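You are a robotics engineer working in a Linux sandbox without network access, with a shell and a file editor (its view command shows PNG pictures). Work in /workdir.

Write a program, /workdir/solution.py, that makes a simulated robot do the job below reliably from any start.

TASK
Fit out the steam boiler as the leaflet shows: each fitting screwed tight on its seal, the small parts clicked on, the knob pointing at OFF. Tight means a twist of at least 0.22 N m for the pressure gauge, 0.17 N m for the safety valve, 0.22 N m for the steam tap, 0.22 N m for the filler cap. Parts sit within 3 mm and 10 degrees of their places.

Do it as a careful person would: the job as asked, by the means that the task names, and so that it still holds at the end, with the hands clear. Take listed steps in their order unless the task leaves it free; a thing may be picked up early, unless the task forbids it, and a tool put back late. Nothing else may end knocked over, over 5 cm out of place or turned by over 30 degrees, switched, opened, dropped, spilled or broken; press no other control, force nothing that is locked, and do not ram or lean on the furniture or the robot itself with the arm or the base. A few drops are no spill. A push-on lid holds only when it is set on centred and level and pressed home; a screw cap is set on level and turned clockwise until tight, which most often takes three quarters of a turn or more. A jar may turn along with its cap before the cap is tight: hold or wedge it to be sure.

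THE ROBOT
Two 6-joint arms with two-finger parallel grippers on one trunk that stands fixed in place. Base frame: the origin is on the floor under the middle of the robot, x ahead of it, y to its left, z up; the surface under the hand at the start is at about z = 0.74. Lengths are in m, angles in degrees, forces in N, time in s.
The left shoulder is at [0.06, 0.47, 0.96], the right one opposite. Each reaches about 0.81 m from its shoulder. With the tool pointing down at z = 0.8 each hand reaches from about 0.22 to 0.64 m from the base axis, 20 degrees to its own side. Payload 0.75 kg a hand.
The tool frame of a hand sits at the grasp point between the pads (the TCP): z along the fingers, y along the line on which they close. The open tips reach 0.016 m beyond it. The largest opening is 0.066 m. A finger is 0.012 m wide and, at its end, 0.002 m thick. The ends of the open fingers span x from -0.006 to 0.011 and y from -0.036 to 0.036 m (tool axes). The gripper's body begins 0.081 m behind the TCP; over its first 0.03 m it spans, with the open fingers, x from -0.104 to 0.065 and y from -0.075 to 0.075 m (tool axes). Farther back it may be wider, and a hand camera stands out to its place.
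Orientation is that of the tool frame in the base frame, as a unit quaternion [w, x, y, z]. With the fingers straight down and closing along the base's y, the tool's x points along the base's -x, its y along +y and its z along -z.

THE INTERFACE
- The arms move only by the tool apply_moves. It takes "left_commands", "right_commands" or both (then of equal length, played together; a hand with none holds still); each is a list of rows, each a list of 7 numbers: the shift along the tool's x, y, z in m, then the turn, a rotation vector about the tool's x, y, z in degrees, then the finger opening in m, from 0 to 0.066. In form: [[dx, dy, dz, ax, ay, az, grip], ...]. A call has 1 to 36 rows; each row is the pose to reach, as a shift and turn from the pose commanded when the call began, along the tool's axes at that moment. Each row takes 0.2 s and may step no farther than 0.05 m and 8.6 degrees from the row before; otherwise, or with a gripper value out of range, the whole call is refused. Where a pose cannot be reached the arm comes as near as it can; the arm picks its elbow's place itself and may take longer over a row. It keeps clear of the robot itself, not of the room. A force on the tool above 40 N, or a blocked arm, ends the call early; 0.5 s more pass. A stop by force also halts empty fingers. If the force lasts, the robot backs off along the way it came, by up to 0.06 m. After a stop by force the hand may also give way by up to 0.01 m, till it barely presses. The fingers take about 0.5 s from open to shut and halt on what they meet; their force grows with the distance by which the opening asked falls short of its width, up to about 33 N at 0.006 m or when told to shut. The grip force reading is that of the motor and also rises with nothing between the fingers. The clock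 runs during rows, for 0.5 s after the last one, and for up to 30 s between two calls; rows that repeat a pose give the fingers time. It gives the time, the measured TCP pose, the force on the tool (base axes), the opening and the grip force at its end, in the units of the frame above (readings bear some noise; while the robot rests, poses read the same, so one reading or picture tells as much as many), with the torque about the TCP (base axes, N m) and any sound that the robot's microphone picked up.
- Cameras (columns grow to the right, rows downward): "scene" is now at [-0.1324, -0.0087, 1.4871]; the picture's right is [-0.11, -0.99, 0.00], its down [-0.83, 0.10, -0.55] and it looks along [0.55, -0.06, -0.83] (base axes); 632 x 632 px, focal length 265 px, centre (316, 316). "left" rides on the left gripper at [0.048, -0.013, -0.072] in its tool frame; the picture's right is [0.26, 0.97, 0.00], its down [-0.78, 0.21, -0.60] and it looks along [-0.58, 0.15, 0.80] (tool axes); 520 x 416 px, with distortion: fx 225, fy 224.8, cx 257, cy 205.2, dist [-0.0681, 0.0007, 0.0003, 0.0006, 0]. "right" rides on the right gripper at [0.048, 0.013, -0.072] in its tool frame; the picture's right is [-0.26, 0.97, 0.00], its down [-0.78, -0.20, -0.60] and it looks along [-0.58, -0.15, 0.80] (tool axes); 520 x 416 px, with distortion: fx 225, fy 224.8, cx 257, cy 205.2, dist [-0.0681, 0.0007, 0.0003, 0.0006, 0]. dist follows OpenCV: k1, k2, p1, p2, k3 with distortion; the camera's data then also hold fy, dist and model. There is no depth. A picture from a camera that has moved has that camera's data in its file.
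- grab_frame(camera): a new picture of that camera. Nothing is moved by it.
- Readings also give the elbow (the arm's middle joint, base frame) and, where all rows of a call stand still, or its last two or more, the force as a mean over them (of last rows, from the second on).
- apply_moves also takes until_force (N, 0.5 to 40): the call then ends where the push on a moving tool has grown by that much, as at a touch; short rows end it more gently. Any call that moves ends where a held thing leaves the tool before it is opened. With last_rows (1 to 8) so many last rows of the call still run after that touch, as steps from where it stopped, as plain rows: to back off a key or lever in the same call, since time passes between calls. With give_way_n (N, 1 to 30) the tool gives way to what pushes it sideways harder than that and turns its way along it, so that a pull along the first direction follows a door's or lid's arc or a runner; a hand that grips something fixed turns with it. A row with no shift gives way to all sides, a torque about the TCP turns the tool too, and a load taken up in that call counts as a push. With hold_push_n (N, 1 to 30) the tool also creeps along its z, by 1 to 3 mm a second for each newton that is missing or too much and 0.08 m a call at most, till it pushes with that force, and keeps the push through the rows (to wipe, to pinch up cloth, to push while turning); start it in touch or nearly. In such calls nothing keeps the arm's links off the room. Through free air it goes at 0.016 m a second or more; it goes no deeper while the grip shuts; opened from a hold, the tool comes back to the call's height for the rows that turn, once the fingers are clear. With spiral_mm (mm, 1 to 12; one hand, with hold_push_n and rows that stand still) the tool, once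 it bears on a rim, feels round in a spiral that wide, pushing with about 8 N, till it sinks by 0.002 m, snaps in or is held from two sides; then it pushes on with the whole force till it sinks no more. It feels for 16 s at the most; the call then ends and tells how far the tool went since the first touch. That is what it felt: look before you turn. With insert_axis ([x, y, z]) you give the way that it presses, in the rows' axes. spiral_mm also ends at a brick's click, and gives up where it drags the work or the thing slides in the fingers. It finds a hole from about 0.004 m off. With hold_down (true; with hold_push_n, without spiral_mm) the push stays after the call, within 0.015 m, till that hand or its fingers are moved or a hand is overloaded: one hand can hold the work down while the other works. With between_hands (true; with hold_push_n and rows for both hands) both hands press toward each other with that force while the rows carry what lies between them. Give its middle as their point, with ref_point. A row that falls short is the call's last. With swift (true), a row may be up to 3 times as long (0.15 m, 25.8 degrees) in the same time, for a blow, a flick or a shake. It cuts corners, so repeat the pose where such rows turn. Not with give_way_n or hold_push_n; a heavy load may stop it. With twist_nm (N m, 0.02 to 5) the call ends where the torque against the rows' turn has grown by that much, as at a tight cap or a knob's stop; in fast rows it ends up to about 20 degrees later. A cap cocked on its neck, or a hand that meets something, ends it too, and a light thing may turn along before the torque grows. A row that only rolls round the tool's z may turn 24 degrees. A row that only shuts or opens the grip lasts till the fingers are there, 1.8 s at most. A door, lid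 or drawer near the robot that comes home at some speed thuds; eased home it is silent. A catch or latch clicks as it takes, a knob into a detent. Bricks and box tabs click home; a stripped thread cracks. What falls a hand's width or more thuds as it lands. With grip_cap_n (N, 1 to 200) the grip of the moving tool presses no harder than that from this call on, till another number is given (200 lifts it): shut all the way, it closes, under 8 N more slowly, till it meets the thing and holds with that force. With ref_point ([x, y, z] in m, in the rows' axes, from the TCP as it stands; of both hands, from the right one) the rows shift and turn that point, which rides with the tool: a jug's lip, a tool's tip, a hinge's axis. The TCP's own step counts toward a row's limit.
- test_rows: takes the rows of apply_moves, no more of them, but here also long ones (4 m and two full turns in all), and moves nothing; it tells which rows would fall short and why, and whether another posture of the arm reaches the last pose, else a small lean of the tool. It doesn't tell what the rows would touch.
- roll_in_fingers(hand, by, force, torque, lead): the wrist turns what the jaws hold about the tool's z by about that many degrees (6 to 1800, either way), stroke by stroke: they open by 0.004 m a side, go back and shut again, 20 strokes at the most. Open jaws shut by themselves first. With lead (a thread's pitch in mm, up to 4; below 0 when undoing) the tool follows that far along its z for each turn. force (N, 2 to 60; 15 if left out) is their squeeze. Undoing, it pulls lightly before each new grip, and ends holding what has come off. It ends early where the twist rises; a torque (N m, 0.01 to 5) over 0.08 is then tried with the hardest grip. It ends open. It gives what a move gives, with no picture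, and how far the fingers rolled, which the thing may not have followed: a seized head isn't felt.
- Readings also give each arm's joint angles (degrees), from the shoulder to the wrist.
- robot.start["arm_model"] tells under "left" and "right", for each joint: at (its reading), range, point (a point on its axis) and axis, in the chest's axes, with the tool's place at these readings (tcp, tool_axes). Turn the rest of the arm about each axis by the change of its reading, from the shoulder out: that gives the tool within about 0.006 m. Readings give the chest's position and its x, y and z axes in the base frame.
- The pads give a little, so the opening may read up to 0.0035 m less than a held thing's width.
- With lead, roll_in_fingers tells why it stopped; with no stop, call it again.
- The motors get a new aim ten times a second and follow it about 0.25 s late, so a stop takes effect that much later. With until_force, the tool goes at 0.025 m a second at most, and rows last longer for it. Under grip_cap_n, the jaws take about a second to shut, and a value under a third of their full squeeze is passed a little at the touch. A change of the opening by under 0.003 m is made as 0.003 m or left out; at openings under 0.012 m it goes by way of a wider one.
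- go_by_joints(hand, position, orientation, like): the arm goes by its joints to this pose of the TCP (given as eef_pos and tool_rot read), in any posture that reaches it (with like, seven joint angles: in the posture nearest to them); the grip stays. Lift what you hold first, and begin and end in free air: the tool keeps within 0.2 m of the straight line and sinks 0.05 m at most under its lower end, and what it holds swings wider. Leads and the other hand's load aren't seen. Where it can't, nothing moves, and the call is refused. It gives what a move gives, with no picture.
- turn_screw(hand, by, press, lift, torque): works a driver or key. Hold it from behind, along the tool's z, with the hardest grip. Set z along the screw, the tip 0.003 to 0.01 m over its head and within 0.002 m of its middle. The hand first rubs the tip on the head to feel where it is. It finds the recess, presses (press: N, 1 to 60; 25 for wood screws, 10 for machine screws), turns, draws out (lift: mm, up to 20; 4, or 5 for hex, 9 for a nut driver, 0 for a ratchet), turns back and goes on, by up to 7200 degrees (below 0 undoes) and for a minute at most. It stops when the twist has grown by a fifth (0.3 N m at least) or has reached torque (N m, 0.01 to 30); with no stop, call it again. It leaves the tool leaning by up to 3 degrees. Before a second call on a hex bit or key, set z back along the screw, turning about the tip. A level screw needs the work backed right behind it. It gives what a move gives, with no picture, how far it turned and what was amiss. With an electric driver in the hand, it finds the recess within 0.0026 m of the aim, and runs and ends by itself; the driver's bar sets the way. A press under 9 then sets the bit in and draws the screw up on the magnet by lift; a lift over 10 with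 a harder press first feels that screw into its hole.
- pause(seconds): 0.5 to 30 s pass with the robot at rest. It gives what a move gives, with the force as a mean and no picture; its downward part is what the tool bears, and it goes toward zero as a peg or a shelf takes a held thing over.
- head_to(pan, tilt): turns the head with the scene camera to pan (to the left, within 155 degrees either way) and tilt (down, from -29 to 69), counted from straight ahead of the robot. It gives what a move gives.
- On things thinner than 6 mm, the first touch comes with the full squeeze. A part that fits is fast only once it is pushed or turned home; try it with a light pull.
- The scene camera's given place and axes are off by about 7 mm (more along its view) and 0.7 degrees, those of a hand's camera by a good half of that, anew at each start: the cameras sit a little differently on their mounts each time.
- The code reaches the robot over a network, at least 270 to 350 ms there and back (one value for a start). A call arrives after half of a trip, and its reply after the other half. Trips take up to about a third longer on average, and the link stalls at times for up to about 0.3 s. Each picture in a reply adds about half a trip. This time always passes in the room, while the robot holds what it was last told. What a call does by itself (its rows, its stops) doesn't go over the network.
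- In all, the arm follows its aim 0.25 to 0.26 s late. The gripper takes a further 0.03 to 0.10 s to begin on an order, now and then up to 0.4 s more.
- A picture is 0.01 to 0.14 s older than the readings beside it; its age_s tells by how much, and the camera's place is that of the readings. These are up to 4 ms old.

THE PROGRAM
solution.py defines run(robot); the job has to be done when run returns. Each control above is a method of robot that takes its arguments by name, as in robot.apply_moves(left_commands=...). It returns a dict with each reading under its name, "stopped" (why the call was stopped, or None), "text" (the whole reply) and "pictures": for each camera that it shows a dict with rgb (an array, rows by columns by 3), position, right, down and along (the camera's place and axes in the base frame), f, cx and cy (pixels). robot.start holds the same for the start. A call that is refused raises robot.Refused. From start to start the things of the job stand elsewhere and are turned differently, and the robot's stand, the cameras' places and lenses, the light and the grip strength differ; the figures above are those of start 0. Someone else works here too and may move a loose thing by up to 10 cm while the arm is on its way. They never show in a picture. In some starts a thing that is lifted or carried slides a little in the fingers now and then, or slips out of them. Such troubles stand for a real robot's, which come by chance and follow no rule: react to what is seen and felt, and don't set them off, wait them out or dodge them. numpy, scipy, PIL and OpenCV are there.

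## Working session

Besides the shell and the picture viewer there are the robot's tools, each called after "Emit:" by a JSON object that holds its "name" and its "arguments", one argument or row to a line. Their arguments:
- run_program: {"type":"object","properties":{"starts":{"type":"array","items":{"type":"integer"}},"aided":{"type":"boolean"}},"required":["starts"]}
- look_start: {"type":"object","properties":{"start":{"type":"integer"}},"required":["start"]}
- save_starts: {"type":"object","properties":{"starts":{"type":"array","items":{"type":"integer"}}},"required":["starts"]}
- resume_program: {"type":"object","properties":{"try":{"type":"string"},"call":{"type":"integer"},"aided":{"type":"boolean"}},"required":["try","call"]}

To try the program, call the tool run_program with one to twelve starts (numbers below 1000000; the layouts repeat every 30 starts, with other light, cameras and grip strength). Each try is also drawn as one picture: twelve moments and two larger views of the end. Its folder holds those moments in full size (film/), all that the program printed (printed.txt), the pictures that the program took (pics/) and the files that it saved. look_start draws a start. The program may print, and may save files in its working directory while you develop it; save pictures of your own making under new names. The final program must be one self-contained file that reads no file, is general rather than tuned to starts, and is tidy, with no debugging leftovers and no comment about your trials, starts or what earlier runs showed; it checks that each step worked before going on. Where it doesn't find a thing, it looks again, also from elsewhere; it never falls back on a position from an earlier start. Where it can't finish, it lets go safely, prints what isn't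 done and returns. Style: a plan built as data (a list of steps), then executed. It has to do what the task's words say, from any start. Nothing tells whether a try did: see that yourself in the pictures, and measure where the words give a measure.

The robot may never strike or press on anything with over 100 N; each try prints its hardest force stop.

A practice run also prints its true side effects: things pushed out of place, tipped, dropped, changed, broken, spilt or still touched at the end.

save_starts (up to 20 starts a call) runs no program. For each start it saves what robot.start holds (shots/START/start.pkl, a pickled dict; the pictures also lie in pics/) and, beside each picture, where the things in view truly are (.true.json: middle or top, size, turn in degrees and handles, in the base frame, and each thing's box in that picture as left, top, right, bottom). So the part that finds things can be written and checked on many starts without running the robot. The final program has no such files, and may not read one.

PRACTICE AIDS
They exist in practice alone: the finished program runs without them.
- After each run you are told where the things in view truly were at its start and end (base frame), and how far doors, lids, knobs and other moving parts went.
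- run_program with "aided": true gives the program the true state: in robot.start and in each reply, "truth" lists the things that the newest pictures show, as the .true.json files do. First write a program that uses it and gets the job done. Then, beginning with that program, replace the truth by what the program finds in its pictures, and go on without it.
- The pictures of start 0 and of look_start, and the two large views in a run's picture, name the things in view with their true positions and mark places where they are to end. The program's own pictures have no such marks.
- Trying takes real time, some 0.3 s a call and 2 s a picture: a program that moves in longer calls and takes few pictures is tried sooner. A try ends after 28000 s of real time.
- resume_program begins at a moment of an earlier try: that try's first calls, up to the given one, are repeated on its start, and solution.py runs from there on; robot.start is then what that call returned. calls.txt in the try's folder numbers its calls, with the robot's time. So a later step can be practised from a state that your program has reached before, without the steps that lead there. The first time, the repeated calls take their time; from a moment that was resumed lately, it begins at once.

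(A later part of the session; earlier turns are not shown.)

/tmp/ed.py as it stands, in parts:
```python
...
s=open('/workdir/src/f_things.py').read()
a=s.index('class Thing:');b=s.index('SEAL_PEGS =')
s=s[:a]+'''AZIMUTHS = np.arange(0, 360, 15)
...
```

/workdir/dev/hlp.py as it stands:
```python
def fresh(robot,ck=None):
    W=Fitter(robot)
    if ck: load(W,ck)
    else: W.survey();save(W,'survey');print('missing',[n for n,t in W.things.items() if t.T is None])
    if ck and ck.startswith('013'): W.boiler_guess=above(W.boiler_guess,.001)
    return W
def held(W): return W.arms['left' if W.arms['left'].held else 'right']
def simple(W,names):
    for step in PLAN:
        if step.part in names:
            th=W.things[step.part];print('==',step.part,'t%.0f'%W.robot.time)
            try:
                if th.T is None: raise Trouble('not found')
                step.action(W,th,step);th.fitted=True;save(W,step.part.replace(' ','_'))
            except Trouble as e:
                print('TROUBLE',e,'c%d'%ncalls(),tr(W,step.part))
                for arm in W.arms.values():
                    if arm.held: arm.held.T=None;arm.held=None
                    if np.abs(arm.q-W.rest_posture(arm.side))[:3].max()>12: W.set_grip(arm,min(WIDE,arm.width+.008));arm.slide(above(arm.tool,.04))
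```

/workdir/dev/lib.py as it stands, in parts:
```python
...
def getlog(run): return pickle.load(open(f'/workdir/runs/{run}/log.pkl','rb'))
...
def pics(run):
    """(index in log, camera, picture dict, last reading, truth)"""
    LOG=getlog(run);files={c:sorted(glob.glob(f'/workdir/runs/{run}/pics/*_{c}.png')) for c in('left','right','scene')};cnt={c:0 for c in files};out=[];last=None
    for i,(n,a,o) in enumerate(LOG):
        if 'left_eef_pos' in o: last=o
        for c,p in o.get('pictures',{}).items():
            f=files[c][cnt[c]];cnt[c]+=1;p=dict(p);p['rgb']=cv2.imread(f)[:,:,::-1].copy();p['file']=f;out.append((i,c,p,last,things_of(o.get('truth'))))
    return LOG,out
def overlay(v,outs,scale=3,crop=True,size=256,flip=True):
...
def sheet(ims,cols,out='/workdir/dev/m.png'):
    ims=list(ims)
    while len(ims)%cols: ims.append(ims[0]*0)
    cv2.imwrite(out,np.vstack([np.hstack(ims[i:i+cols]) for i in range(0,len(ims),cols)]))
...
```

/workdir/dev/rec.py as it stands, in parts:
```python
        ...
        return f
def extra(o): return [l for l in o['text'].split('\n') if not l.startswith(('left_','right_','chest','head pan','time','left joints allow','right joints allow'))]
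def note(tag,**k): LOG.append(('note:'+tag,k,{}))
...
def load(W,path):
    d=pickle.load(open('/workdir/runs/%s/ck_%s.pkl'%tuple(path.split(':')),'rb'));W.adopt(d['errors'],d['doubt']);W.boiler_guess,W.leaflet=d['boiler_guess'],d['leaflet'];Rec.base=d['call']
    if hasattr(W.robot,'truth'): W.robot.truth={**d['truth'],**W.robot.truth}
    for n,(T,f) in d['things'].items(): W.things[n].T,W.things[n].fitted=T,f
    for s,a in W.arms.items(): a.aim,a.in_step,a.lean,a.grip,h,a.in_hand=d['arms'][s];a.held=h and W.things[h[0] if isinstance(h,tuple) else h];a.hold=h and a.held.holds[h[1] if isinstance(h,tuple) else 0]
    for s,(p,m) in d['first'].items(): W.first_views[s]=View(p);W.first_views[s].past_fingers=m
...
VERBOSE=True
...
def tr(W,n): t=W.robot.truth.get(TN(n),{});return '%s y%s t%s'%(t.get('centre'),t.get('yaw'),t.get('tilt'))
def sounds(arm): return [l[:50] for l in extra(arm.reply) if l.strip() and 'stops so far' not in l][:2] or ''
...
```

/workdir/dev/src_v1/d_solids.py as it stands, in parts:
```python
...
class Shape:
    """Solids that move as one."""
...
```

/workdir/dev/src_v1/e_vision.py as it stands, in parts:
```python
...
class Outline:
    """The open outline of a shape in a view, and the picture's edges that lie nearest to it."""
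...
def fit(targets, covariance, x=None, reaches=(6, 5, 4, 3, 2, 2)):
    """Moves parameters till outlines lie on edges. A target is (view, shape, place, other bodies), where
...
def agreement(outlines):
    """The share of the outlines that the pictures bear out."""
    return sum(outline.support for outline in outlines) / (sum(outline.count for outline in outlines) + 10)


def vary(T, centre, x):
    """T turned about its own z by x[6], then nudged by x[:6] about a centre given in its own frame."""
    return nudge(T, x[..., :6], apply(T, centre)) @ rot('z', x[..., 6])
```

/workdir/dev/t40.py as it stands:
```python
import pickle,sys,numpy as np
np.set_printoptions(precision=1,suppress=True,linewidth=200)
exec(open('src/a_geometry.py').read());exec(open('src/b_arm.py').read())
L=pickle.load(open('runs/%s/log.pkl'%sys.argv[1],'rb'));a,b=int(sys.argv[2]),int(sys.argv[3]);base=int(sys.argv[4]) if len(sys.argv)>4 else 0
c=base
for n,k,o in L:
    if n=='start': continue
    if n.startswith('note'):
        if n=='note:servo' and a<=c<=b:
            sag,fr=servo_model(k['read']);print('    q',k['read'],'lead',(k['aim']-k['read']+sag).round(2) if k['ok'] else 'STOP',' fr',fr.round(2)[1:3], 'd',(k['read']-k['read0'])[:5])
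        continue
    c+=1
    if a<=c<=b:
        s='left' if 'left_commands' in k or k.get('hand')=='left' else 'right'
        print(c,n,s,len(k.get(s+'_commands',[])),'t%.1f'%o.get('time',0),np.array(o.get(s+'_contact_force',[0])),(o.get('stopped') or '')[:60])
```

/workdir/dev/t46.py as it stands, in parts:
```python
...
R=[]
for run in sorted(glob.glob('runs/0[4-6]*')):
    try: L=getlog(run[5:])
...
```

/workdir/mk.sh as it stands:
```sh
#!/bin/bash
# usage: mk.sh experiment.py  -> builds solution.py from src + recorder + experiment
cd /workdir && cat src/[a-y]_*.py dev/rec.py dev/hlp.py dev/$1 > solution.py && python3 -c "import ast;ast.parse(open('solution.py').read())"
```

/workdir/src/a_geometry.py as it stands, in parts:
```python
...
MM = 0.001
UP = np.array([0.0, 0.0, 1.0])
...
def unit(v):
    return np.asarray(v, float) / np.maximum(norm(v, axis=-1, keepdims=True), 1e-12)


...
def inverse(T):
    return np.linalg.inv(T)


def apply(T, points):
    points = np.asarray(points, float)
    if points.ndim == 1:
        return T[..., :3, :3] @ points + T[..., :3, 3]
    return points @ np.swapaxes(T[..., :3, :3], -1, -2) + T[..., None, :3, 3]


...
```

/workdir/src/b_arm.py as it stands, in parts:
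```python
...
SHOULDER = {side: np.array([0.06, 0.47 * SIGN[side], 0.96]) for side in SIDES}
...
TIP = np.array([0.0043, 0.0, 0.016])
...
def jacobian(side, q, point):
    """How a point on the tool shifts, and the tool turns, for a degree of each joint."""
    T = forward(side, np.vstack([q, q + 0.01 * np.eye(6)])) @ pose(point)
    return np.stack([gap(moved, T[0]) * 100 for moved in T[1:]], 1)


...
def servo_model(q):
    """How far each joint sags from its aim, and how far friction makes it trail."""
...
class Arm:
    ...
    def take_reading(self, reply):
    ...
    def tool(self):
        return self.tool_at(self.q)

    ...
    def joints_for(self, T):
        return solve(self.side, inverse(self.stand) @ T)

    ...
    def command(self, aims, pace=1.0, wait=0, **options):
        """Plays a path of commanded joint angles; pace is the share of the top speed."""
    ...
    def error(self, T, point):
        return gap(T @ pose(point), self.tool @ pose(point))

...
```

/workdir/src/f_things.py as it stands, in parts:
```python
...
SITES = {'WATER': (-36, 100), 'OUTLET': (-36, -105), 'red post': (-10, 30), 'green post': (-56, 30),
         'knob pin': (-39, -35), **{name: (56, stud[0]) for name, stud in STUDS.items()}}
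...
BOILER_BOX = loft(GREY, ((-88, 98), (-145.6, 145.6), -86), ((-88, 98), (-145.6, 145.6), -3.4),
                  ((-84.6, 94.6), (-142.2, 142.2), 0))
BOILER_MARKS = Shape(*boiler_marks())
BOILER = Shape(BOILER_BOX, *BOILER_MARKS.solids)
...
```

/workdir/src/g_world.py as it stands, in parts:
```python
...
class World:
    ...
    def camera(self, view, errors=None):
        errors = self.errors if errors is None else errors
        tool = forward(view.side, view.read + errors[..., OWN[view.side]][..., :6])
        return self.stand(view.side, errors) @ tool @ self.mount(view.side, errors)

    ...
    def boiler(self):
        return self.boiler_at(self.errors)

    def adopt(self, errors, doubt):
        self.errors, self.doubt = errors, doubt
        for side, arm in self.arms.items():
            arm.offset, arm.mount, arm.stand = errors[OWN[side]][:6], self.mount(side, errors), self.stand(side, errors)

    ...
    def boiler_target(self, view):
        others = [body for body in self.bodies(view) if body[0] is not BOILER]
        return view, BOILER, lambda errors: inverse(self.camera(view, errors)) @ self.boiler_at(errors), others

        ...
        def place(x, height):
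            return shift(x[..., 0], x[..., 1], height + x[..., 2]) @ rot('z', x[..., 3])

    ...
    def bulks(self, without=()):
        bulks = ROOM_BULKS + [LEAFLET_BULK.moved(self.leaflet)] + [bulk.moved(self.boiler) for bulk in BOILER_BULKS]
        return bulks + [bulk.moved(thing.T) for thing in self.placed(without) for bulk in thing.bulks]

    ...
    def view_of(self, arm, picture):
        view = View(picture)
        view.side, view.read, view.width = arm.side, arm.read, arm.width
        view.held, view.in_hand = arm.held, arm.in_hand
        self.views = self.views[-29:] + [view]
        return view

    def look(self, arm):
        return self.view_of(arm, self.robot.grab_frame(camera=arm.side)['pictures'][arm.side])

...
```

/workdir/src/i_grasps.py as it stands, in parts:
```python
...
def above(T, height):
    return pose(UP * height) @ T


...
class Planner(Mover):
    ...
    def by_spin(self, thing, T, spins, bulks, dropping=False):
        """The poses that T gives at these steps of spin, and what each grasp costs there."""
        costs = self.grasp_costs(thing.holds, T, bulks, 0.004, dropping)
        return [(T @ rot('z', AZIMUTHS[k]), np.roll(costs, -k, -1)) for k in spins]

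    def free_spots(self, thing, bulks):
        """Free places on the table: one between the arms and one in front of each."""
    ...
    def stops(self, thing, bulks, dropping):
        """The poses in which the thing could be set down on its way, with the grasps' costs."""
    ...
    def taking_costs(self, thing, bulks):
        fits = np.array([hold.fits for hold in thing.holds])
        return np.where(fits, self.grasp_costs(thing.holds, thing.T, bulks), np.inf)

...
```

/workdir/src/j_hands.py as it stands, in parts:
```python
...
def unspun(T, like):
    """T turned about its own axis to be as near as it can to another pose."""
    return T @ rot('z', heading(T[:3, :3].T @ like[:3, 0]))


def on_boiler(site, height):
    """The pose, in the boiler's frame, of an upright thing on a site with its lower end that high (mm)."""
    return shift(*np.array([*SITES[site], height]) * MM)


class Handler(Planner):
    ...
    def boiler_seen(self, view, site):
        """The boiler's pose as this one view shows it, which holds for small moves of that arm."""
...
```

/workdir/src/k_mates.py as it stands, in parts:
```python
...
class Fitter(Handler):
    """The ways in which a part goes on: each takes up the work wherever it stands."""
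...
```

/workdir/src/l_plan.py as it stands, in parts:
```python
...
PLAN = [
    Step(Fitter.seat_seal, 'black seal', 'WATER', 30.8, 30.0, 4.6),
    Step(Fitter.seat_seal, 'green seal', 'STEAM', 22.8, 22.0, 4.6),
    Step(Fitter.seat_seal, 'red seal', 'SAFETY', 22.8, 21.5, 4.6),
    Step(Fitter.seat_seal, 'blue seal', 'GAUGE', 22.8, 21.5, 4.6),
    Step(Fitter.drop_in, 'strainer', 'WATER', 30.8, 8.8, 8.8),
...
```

View /tmp/m.png

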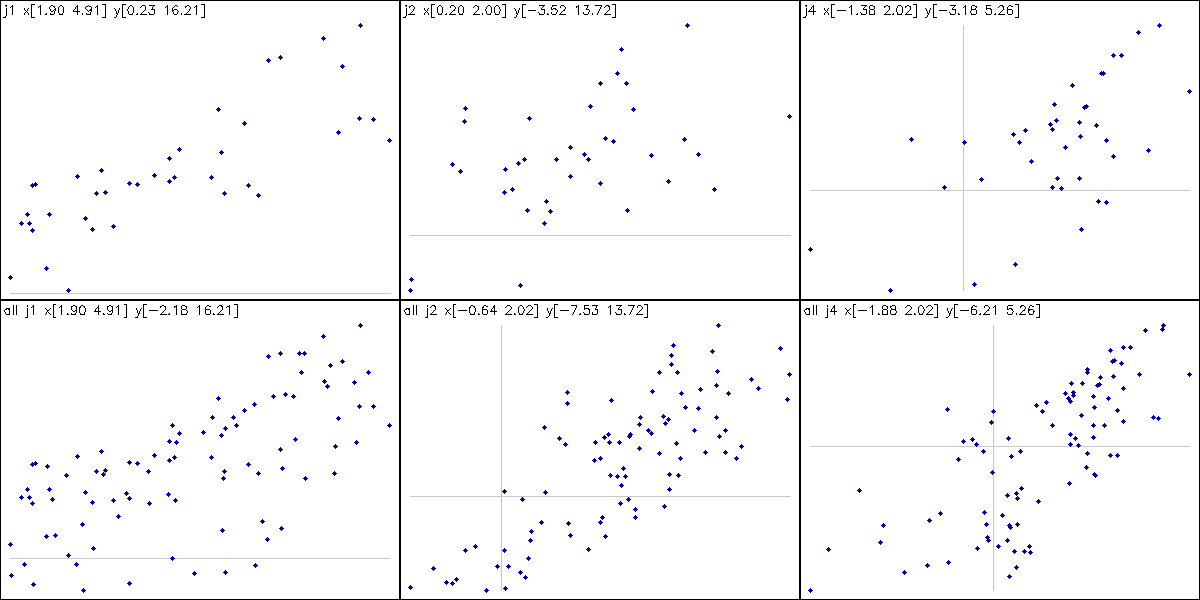

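```bash
cd /workdir && cat > dev/e24.py <<'EOF'
def main(robot):
    global VERBOSE;VERBOSE=False
    W=fresh(robot,'065_start0:over_red');arm=held(W);thing=arm.held;step=[s for s in PLAN if s.part==thing.name][0];point=arm.in_hand[:3,3]
    seen=W.boiler_seen(W.look(arm),step.site);target=seen@unspun(on_boiler(step.site,step.seat),inverse(seen)@arm.tool@arm.in_hand)@inverse(arm.in_hand)
    out=unit((target[:3,3]-SHOULDER[arm.side])*[1,1,0]);K=np.array([120,200,400,58,200,20.])
    print('corner',apply(inverse(seen)@target,[TIP+[4.9e-3,0,0],TIP-[4.9e-3,0,0]])[:,2]*1e3)
    for force in (0,3,6,9,12,15,18,21,24,27):
        left=-arm.error(target,point)[2];q0=arm.q
        q=arm.joints_for(above(target,left-.002));sag,fr=servo_model(q)
        lead=np.degrees(np.degrees(jacobian(arm.side,arm.q,point)[:3]).T@(-UP*force)/K);lead[1]+=.85*fr[1]
        went=arm.command([q-arm.offset-sag+lead],pace=.1)
        e=-arm.error(target,point)
        print(force,'rad %.1f z %.1f'%(e[:3]@out*1e3,e[2]*1e3),e[3:].round(1),'d',(arm.q-q0)[[1,2,4]],arm.force.round(0),tr(W,thing.name),sounds(arm))
        if not went or left<-.002: break
EOF
./mk.sh e24.py
```

```text
(no output)
```

Emit:
{"name": "resume_program", "arguments": {
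  "try": "065_start0",
  "call": 76,
  "aided": true
}}

```text
start 0: the program ran to its end; ended at 172 s after 11 calls; force stops 0; side effects: boiler safety seal is still touched; picture: runs/066_start0/film.png
truly, at the start (base frame, m): blue seal middle [0.454, 0.379, 0.764], turned -118.0 degrees; red seal middle [0.421, 0.317, 0.764], turned -118.0 degrees; green seal middle [0.52, 0.344, 0.764], turned -118.0 degrees; black seal middle [0.487, 0.282, 0.764], turned -118.0 degrees; strainer middle [0.291, 0.23, 0.759], turned 105.0 degrees; pressure gauge middle [0.568, -0.437, 0.762], turned 49.0 degrees; safety valve middle [0.642, -0.297, 0.753], turned 118.0 degrees; steam tap middle [0.306, -0.402, 0.751], turned 27.0 degrees; filler cap middle [0.57, -0.311, 0.773], turned 96.0 degrees; red handwheel middle [0.374, -0.261, 0.748], turned -95.0 degrees; green lamp lens middle [0.317, -0.006, 0.748], turned -40.0 degrees; heat knob middle [0.69, -0.181, 0.75], turned -176.0 degrees; blue outlet stopper middle [0.388, -0.465, 0.75], turned -123.0 degrees; stopper stand middle [0.305, -0.205, 0.75], turned -90.0 degrees; seal board middle [0.473, 0.329, 0.754], turned -118.0 degrees
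truly, at the end (base frame, m): blue seal middle [0.454, 0.378, 0.764], turned -118.0 degrees; red seal middle [0.494, 0.006, 0.848], turned 152.0 degrees; green seal middle [0.52, 0.344, 0.764], turned -118.0 degrees; black seal middle [0.488, 0.282, 0.764], turned -118.0 degrees; strainer middle [0.291, 0.23, 0.759], turned 105.0 degrees; pressure gauge middle [0.568, -0.437, 0.762], turned 49.0 degrees; safety valve middle [0.642, -0.297, 0.753], turned 118.0 degrees; steam tap middle [0.306, -0.402, 0.751], turned 27.0 degrees; filler cap middle [0.57, -0.311, 0.773], turned 96.0 degrees; red handwheel middle [0.374, -0.261, 0.748], turned -95.0 degrees; green lamp lens middle [0.317, -0.006, 0.748], turned -40.0 degrees; heat knob middle [0.69, -0.181, 0.75], turned -176.0 degrees; blue outlet stopper middle [0.388, -0.465, 0.75], turned -123.0 degrees; leaflet middle [0.787, 0.07, 0.873], turned -85.0 degrees; stopper stand middle [0.305, -0.205, 0.75], turned -90.0 degrees; fitting board middle [0.5, -0.305, 0.75], turned -90.0 degrees
corner [3.6  8.49]
0 rad -0.8 z 18.4 [-0. -0. -0.] d [0. 0. 0.] [-7.  8.  2.] [0.494, 0.006, 0.865] y151.0 t0 
3 rad -0.1 z 15.9 [-0.2 -0.1 -0. ] d [ 0.23  0.11 -0.47] [-1.  2.  7.] [0.495, 0.006, 0.863] y151.0 t0 
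6 rad -0.0 z 15.0 [-0.1 -0.   0.1] d [ 0.16 -0.15  0.11] [-14.  14.   8.] [0.495, 0.006, 0.862] y151.0 t0 
9 rad 0.2 z 13.4 [-0.  -0.2  0.1] d [ 0.11  0.14 -0.32] [-7.  8. 11.] [0.495, 0.005, 0.861] y151.0 t1 
12 rad 0.2 z 7.9 [-0.1 -0.   0. ] d [ 0.47  0.22 -0.61] [ 8. -8. 15.] [0.495, 0.005, 0.855] y152.0 t0 
15 rad -0.9 z 0.9 [0.2 0.2 0.2] d [ 0.53  0.28 -0.42] [-2.  1. 15.] [0.494, 0.006, 0.848] y152.0 t1 
18 rad -0.5 z 0.5 [-0.2  0.2  0.1] d [-0.07  0.33 -0.55] [ 3. -1. 28.] [0.494, 0.006, 0.848] y151.0 t0 
21 rad -0.5 z 0.5 [-0.   0.1 -0. ] d [ 0.01 -0.04  0.05] [-13.  14.  27.] [0.494, 0.006, 0.848] y151.0 t0 
24 rad -0.4 z 0.5 [-0.   0.1 -0. ] d [ 0.02 -0.03  0.01] [-9. 10. 30.] [0.494, 0.006, 0.848] y151.0 t0 
27 rad -0.4 z 0.4 [0.1 0.1 0.1] d [ 0.04 -0.07  0.08] [-7.  8. 36.] [0.494, 0.006, 0.848] y152.0 t0
```

```bash
cd /workdir && cat > dev/t49.py <<'EOF'
exec(open('/workdir/dev/lib.py').read())
def world_at(run,ck):
    L,P=pics(run);d=pickle.load(open('runs/%s/ck_%s.pkl'%(run,ck) if ':' not in ck else 'runs/%s/ck_%s.pkl'%tuple(ck.split(':')),'rb'))
    class R: start=L[0][2]
    W=Fitter(R());W.adopt(d['errors'],d['doubt']);W.boiler_guess,W.leaflet=d['boiler_guess'],d['leaflet']
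    for n,(T,f) in d['things'].items(): W.things[n].T=T
    W.report=lambda *a:None
    return W,L,P
def view_for(W,L,P,k):
    i=[i for i,(n,a,o) in enumerate(L) if n=='note:fit' and a['k']==k][0];f=L[i][1]
    p=[p for p in P if p[0]<i][-1];arm=W.arms[p[1]];arm.take_reading(p[3]);return W.view_of(arm,p[2]),f,p[4]
if __name__=='__main__' and len(sys.argv)>3:
    W,L,P=world_at(sys.argv[1],sys.argv[2]);ims=[]
    for k in map(int,sys.argv[4:]):
        v,f,tr=view_for(W,L,P,k);g=[a for n,a,o in L if n=='note:fit' and a['k']==k+1][0]
        if g['name']: W.things[g['name']].T=g['T']
        B=vary(W.boiler,np.r_[SITES[sys.argv[3]],0]*MM,f['T']);o=Outline(v,BOILER,inverse(W.camera(v))@B,W.boiler_target(v)[3],2)
        ims.append(overlay(v,[o],2,False))
    sheet(ims,2,'/tmp/m.png')
EOF
python3 dev/t49.py 063_start0 black_seal GAUGE 36 40
```

```text
(no output)
```

View /tmp/m.png

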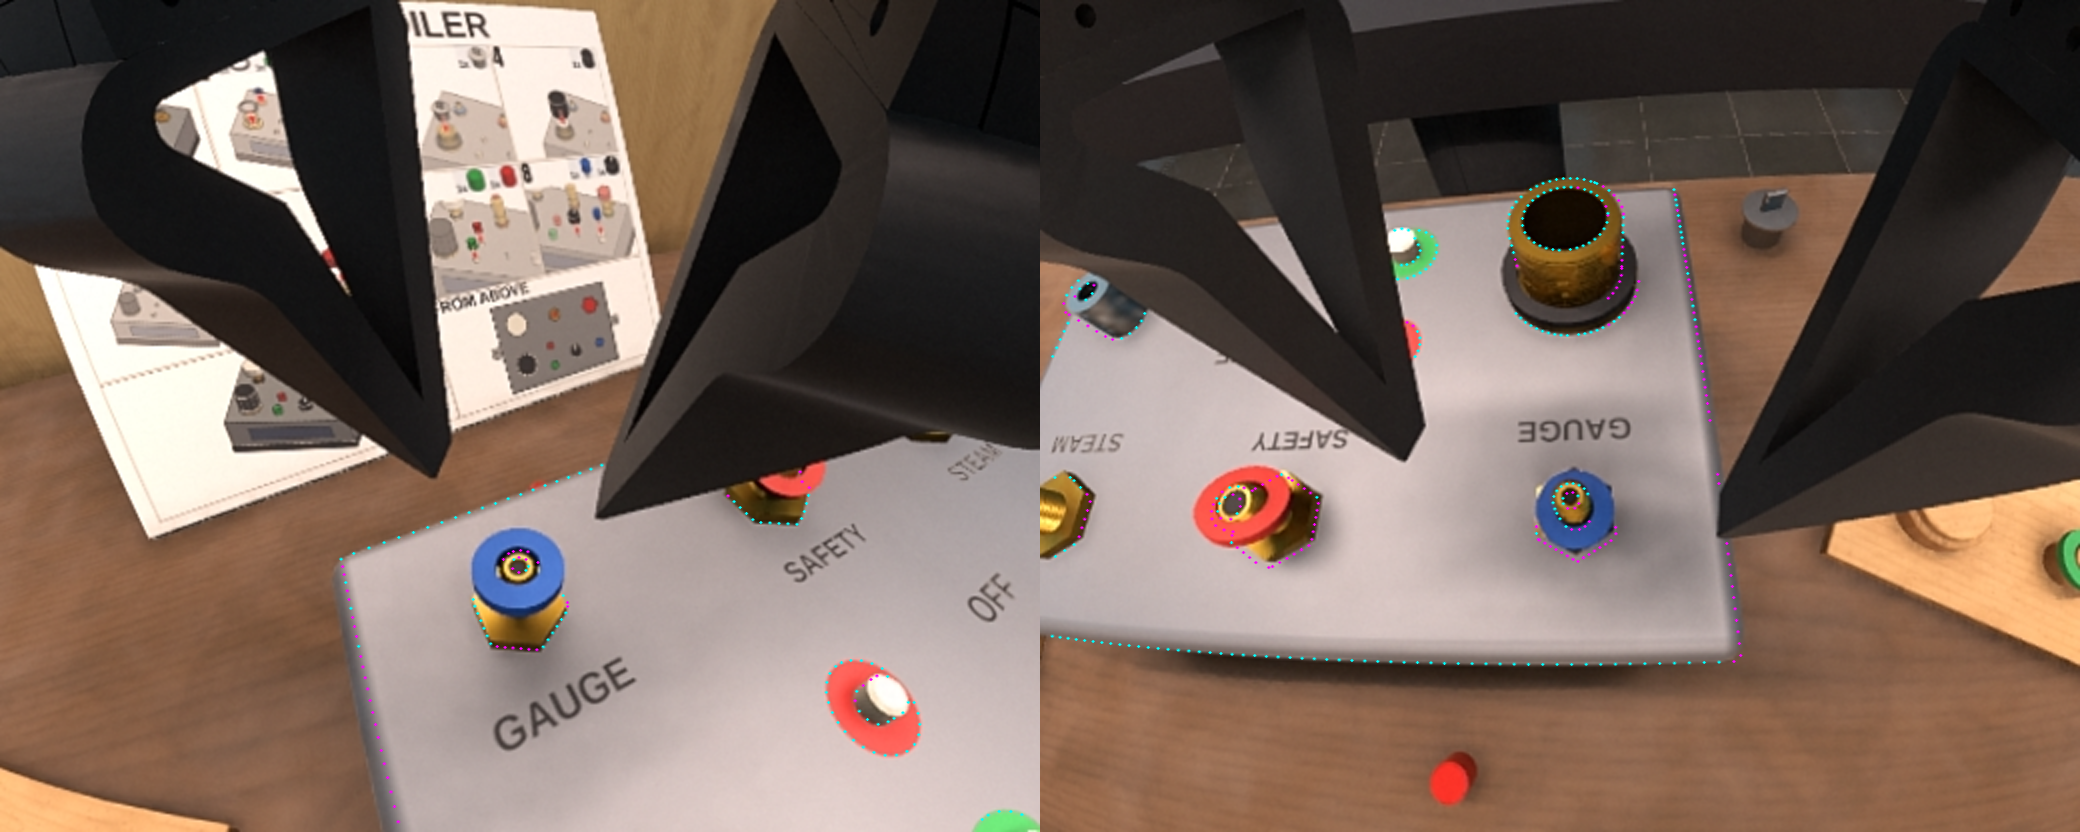

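```bash
cd /workdir && cat > dev/t50.py <<'EOF'
exec(open('/workdir/dev/t49.py').read().split("if __name__")[0])
def variants(W,v,site):
    guess,back,centre=W.boiler,inverse(W.camera(v)),np.r_[SITES[site],0]*MM
    doubt=np.diag([1.5*MM]*3+[.5]*3+[.01])**2;place=lambda x:back@vary(guess,centre,x);others=W.boiler_target(v)[3]
    full=(v,BOILER,place,others);res=[]
    def ev(x,t): o=Outline(v,BOILER,place(x),others,2);return '%s %.2f %.1fs'%((x[:3]*1e3).round(1),agreement([o]),time.process_time()-t)
    t=time.process_time();res.append(ev(fit([full],doubt,reaches=(5,3,2,2))[0],t))
    t=time.process_time();res.append(ev(fit([full],doubt,reaches=(9,7,5,3,2,2))[0],t))
    t=time.process_time();x=fit([(v,BOILER_MARKS,place,others+[(Shape(BOILER_BOX),back@guess)])],doubt,reaches=(7,5,3,2))[0];res.append(ev(x,t))
    res.append(ev(fit([full],doubt,x,reaches=(2,2))[0],t))
    return res
for run,ck in(('063_start0','black_seal'),('063_start8','survey'),('063_start2','survey')):
    W,L,P=world_at(run,ck);fits=[a for n,a,o in L if n=='note:fit']
    for i,f in enumerate(fits):
        if f['kind']!='boiler':
            if f['kind']=='inspect': W.things[f['name']].T=f['T']
            continue
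        v,_,tr=view_for(W,L,P,f['k']);nm=[g for g in fits[:i] if g['name']][-1]['name'];nx=fits[i+1] if i+1<len(fits) else f
        if fits[i-1]['kind']=='hand': v.held,v.in_hand=W.things[nm],inverse(W.arms[v.side].tool)@fits[i-1]['T']
        if nx['kind']=='inspect': W.things[nm].T=nx['T']
        site=[s.site for s in PLAN if s.part==nm][0]
        if f['k']%2==0: print(f['k'],site[:3],' | '.join(variants(W,v,site)))
EOF
python3 dev/t50.py
```

```text
8 WAT [-1.2  0.1  0.4] 0.66 0.0s | [-1.2  0.1  0.4] 0.66 0.1s | [-1.1  0.   0.3] 0.65 0.0s | [-1.2  0.   0.3] 0.66 0.1s
10 WAT [-1.1 -0.3  1.1] 0.66 0.0s | [-1.1 -0.3  1.2] 0.66 0.1s | [-1.  -0.3  1.1] 0.66 0.0s | [-1.  -0.3  1.1] 0.66 0.1s
12 WAT [-1.2 -0.1  0.2] 0.64 0.0s | [-1.2 -0.1  0.2] 0.64 0.1s | [-1.1 -0.1  0.2] 0.64 0.0s | [-1.2 -0.1  0.2] 0.64 0.1s
20 SAF [-0.5  2.2 -0.6] 0.64 0.0s | [-0.5  2.2 -0.5] 0.64 0.0s | [-0.2  1.9 -1.2] 0.63 0.0s | [-0.5  2.2 -0.6] 0.64 0.0s
22 SAF [-0.8  0.9 -0.8] 0.66 0.0s | [-0.8  0.9 -0.9] 0.65 0.0s | [-0.8  0.9 -0.8] 0.67 0.0s | [-0.8  0.9 -0.9] 0.66 0.0s
26 SAF [ 0.3 -0.1 -0. ] 0.63 0.1s | [ 1.2 -0.4  2.3] 0.58 0.1s | [ 0.3 -0.2  0.1] 0.61 0.1s | [ 0.3 -0.1  0. ] 0.62 0.1s
36 GAU [-0.9  0.7 -0.4] 0.56 0.0s | [-1.3  1.2 -0. ] 0.59 0.0s | [-1.   0.9 -1.3] 0.54 0.0s | [-1.2  1.1 -0.2] 0.58 0.1s
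38 GAU [0.2 1.  1.2] 0.44 0.0s | [2.  0.3 3.1] 0.47 0.1s | [-0.1  0.3  0.4] 0.53 0.0s | [-0.2  0.3  0.2] 0.54 0.1s
40 GAU [2.1 0.6 2.4] 0.48 0.0s | [2.1 0.7 2.4] 0.48 0.1s | [ 0.4  0.2 -0.1] 0.51 0.0s | [ 0.1  0.2 -0.3] 0.52 0.1s
12 WAT [ 0.5 -0.8 -0.9] 0.67 0.0s | [ 0.5 -0.8 -1. ] 0.67 0.0s | [ 0.6 -0.6 -0.2] 0.63 0.0s | [ 0.5 -0.8 -0.9] 0.67 0.1s
18 SAF [-0.6  0.7  0. ] 0.64 0.0s | [-0.7  0.7  0.1] 0.64 0.0s | [-0.4  0.3 -0.6] 0.57 0.0s | [-0.7  0.7  0.1] 0.64 0.0s
20 SAF [-0.6  0.8 -0.7] 0.62 0.0s | [-0.6  0.8 -0.7] 0.62 0.0s | [-0.3  0.5 -1. ] 0.60 0.0s | [-0.5  0.8 -0.7] 0.62 0.0s
22 SAF [-0.3  0.6 -0.9] 0.63 0.0s | [-0.3  0.6 -0.9] 0.63 0.0s | [-0.1  0.3 -1.4] 0.60 0.0s | [-0.3  0.6 -0.9] 0.63 0.0s
24 SAF [-0.2  0.3 -1. ] 0.61 0.0s | [-0.2  0.3 -1. ] 0.61 0.0s | [-0.1  0.2 -0.9] 0.60 0.0s | [-0.2  0.3 -1. ] 0.61 0.0s
28 SAF [-0.3 -0.2 -0.4] 0.60 0.0s | [-0.3 -0.2 -0.3] 0.60 0.1s | [-0.2 -0.2 -0.6] 0.58 0.0s | [-0.3 -0.2 -0.4] 0.60 0.1s
38 GAU [-0.6  0.9 -1.1] 0.60 0.0s | [-0.6  0.9 -1.1] 0.60 0.1s | [-0.6  0.9 -1.8] 0.56 0.0s | [-0.6  0.9 -1.1] 0.60 0.1s
40 GAU [-0.   0.3  0.6] 0.60 0.0s | [-0.   0.3  0.7] 0.59 0.0s | [ 0.2 -0.  -0.5] 0.56 0.0s | [-0.   0.2  0.3] 0.58 0.1s
42 GAU [-0.2  0.9  0. ] 0.63 0.0s | [-0.2  0.8  0. ] 0.64 0.0s | [ 0.1  0.5 -1.1] 0.52 0.0s | [-0.2  0.9  0. ] 0.63 0.1s
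16 STE [ 2.  -1.1  1.9] 0.38 0.0s | [ 2.  -1.1  1.8] 0.38 0.1s | [ 0.2 -0.2 -1.1] 0.35 0.0s | [ 0.2 -0.  -1.6] 0.36 0.1s
18 STE [-0.3  0.3 -0.5] 0.50 0.0s | [ 1.5 -0.3  3.1] 0.43 0.1s | [-0.2  0.3 -0.7] 0.50 0.0s | [-0.3  0.3 -1. ] 0.51 0.1s
20 STE [ 0.8 -0.9  2.5] 0.37 0.0s | [ 2.1 -0.9  3. ] 0.38 0.1s | [-0.1  0.4 -1. ] 0.42 0.0s | [-0.1  0.5 -1.7] 0.45 0.1s
26 SAF [0.2 0.8 0.4] 0.54 0.0s | [0.2 0.9 0.4] 0.55 0.1s | [-0.1  0.9 -1.1] 0.49 0.0s | [ 0.   0.9 -0.1] 0.55 0.1s
28 SAF [ 0.6 -0.5  1.9] 0.50 0.0s | [ 0.6 -0.5  1.9] 0.50 0.1s | [ 0.2 -0.4  0.1] 0.42 0.0s | [ 0.2 -0.3  0.5] 0.43 0.1s
40 GAU [ 0.6 -0.1  2. ] 0.45 0.0s | [ 0.6 -0.   2. ] 0.45 0.0s | [-0.1 -0.6 -0.3] 0.44 0.0s | [-0.4 -0.4 -0.3] 0.46 0.1s
42 GAU [0.7 0.1 2.5] 0.46 0.0s | [0.8 0.1 2.4] 0.46 0.1s | [-0.2 -0.5 -0.5] 0.44 0.0s | [-0.5 -0.3 -0.4] 0.47 0.1s
44 GAU [0.2 0.3 0.9] 0.45 0.0s | [0.8 0.7 2.3] 0.43 0.1s | [-0.1  0.2 -0.4] 0.46 0.0s | [-0.3  0.3 -0.5] 0.46 0.1s
```

```bash
cd /workdir && cat > dev/t51.py <<'EOF'
exec(open('/workdir/dev/t49.py').read().split("if __name__")[0])
W,L,P=world_at('063_start8','survey')
print({n:(t.T[:3,3]*1e3).round(0).tolist() for n,t in W.things.items() if 'seal' in n or 'board' in n})
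th=W.things['green seal'];W.things['black seal'].T=W.boiler@on_boiler('WATER',4.6);b=W.bulks([th])
print('take',W.taking_costs(th,b).min((2,3)))
g=W.by_spin(th,W.boiler@on_boiler('STEAM',22),range(24),b);print('goal',g[0][1].min((2,3)))
print(W.free_spots(th,b))
for d in (False,True): print([c.min((2,3)).round(1).tolist() for T,c in W.stops(th,b,d)[::24]])
EOF
python3 dev/t51.py; cat dev/lay.py dev/t39.py
```

```text
{'seal board': [485.0, 285.0, 741.0], 'fitting board': [496.0, -356.0, 739.0], 'black seal': [503.0, 242.0, 766.0], 'green seal': [529.0, 305.0, 760.0], 'red seal': [434.0, 269.0, 763.0], 'blue seal': [463.0, 334.0, 764.0]}
take [[inf inf]
 [inf inf]]
goal [[ inf  inf]
 [0.02 1.49]]
[array([0.29, 0.  ]), array([0.38, 0.4 ]), array([ 0.3 , -0.46])]
[[[inf, 1.2000000476837158], [inf, 1.2000000476837158]], [[inf, 1.2000000476837158], [inf, inf]], [[inf, inf], [inf, 1.2000000476837158]]]
[[[0.800000011920929, 1.100000023841858], [0.800000011920929, 1.100000023841858]], [[0.800000011920929, 1.100000023841858], [inf, inf]], [[inf, inf], [0.800000011920929, 1.100000023841858]]]
from lib import *
import os
TN=lambda n:n.replace('blue stopper','blue outlet stopper').replace(' lens',' lamp lens')
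class R: pass
def truth_of(s):
    d={}
    for f in glob.glob(f'/workdir/shots/{s}/pics/*.true.json'):
        for a in json.load(open(f))['things']: d[a['name']]=a
    for run in glob.glob(f'/workdir/runs/012_start{s}/log.pkl'):
        for n,k,o in getlog(run.split('/')[-2]): d={**things_of(o.get('truth')),**d}
    return d
def layout(s,cls=None):
    r=R();r.start=pickle.load(open(f'/workdir/shots/{s}/start.pkl','rb'));W=(cls or Handler)(r);f=f'/workdir/dev/cache_fix{s}.pkl'
    if not os.path.exists(f):
        W.find_fixtures(r.start['pictures']['scene']);pickle.dump((W.boiler_guess,W.leaflet),open(f,'wb'))
    W.boiler_guess,W.leaflet=pickle.load(open(f,'rb'));d=truth_of(s)
    for n,th in W.things.items():
        a=d.get(TN(n))
        if a is None: continue
        tilt=a['tilt'] if a['tilt']>20 else 0
        yaw=a['yaw']+{'seal board':180,'steam tap':-90,'safety valve':180,'blue stopper':90}.get(n,0)
        floor=0.762 if n in PEG_SEATS else 0.75 if a['centre'][2]-min(a['size'])/2>.7455 and tilt or not tilt and a['foot_top_z'][0]>.747 else .74
        T=rot('z',yaw)@th.resting(tilt,0,0,floor)
        if n=='steam tap': T=T@rot('z',114)
        c=(th.shape.corners.min(0)+th.shape.corners.max(0))/2
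        th.T=shift(*(np.array(a['centre'][:2])-apply(T,c)[:2]))@T
    return W,d
if __name__=='__main__':
    for s in range(30):
        W,d=layout(s);b=W.boiler[:2,3]
        beh=[(n,(np.array(a['centre'][:2])-b).round(3).tolist(),a['centre'][:2]) for n,a in d.items() if n!='leaflet' and a['centre'][0]-b[0]>.09 and abs(a['centre'][1]-b[1])<.2]
        print(s,b.round(3),'leaf',W.leaflet[:2,3].round(2),len(d),beh)
from lay import *
for s in map(int,sys.argv[1:]):
    W,d=layout(s,Fitter);out=[]
    for st in PLAN:
        th=W.things[st.part]
        if th.T is not None:
            t=time.process_time();b=W.bulks([th]);g=W.by_spin(th,W.boiler@on_boiler(st.site,st.rest),st.spins,b);cost,gr,place,final=W.plan_transfer(th,g,b)
            o='%s %.1f %s%d%s %.0f/%.0f'%(th.name[:9],cost,gr.arm.side[0],th.holds.index(gr.hold),'' if final else '+',angle_between((th.T@gr.tool)[:3,2],-UP),angle_between((place@gr.tool)[:3,2],-UP))
        else: o=th.name[:9]+' ?'
        th.T=W.boiler@on_boiler(st.site,st.seat)
        if st.action==Fitter.screw_on:
            try: gr,k=W.best_stroke(th);o+=' s%d%s%.0f'%(k,gr.arm.side[0],angle_between(gr.tool[:3,2],-UP))
            except Trouble: o+=' NOSTROKE'
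        out.append(o)
    print(s,'; '.join(out))
```

```bash
cd /workdir && cat > /tmp/q.py <<'EOF'
exec(open('/workdir/dev/lib.py').read())
seen=set()
for run in sorted(glob.glob('runs/0[4-6]*')):
    try: L=getlog(run[5:])
    except Exception: continue
    for n,k,o in L[1:]:
        if n.startswith('note'): continue
        for l in o['text'].split('\n'):
            if not l.startswith(('left_','right_','chest','head pan','time','left joints allow','right joints allow')):
                import re;key=re.sub(r'[-\d.]+|left|right','',l)[:70]
                if key not in seen: seen.add(key);print(run[5:],l[:330],'|S' if o.get('stopped')==l else '')
EOF
python3 /tmp/q.py | cut -c1-360; python3 dev/t40.py 063_start0 122 127
```

```text
041_start0 taken 
041_start0 stopped in row 4 (left hand): the held thing left the tool; the commanded pose is now the measured one |S
044_start0 heard: thud, thud, thud 
044_start0 stops so far: 1, the hardest at 41 N 
044_start0 stopped in row 13 (left hand): the force on the tool passed its limit at 41 N (the readings are from after the stop); the commanded pose is now the measured one |S
045_start0 the left tool went since the first touch: [0.0007, 0.0019, -0.0087] 
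045_start0 stopped in row 5 (left hand): it sank and bears again, or is held from two sides; the commanded pose is now the measured one |S
046_start0 heard: snap 
054_start1 heard: thud 
059_start1 left hand out of reach, approached as far as the arm can: row 15 (row 15: joint 6 at its end (1 is at the shoulder); short by 0.001 m and 5.0 degrees) 
062_start1 stopped in row 18 (left hand): the torque grew by the amount asked; the commanded pose is now the measured one |S
122 apply_moves left 1 t230.2 [-16.1   3.7   3.2] 
    q [-14.   39.9  88.   -3.2  51.  -28.6] lead [ 0.   1.2 -0.5  0.1  0.1 -0.3]  fr [1.2 0.4] d [ 0.  -0.  -0.1 -0.1 -0.3]
123 apply_moves left 2 t231.7 [-16.3   3.8   4.5] 
    q [-14.   40.   87.9  -3.1  51.  -28.7] lead [ 0.   1.1 -0.5  0.   0.1 -0.2]  fr [1.2 0.4] d [-0.   0.1 -0.   0.1  0. ]
124 apply_moves left 2 t232.9 [-15.8   3.2   3. ] 
    q [-14.1  40.   87.9  -2.9  51.  -28.8] lead [ 0.   1.1 -0.4 -0.1  0.1 -0.1]  fr [1.2 0.4] d [-0.   0.  -0.   0.1  0.1]
125 apply_moves left 19 t236.3 [ 7.9 -1.3  1. ] stopped in row 11 (left hand): the held thing left the tool;
    q [-13.9  38.6  87.5  -3.   53.1 -28.7] lead STOP  fr [1.2 0.5] d [ 0.1 -1.4 -0.4 -0.1  2.1]
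126 apply_moves left 2 t237.9 [ 9.  -2.7  1.2] 
    q [-13.9  38.6  87.5  -3.3  53.1 -28.5] lead [ 0.   1.5  0.2  0.3  0.1 -0.1]  fr [1.2 0.5] d [-0.  -0.  -0.  -0.3 -0.1]
127 apply_moves left 2 t239.1 [-0.7  0.  -9. ] 
    q [-13.9  35.4  86.9  -3.2  58.1 -28.6] lead [-0.   0.  -0.2  0.2  0.3 -0.1]  fr [1.2 0.5] d [ 0.  -3.2 -0.6  0.1  5. ]
```

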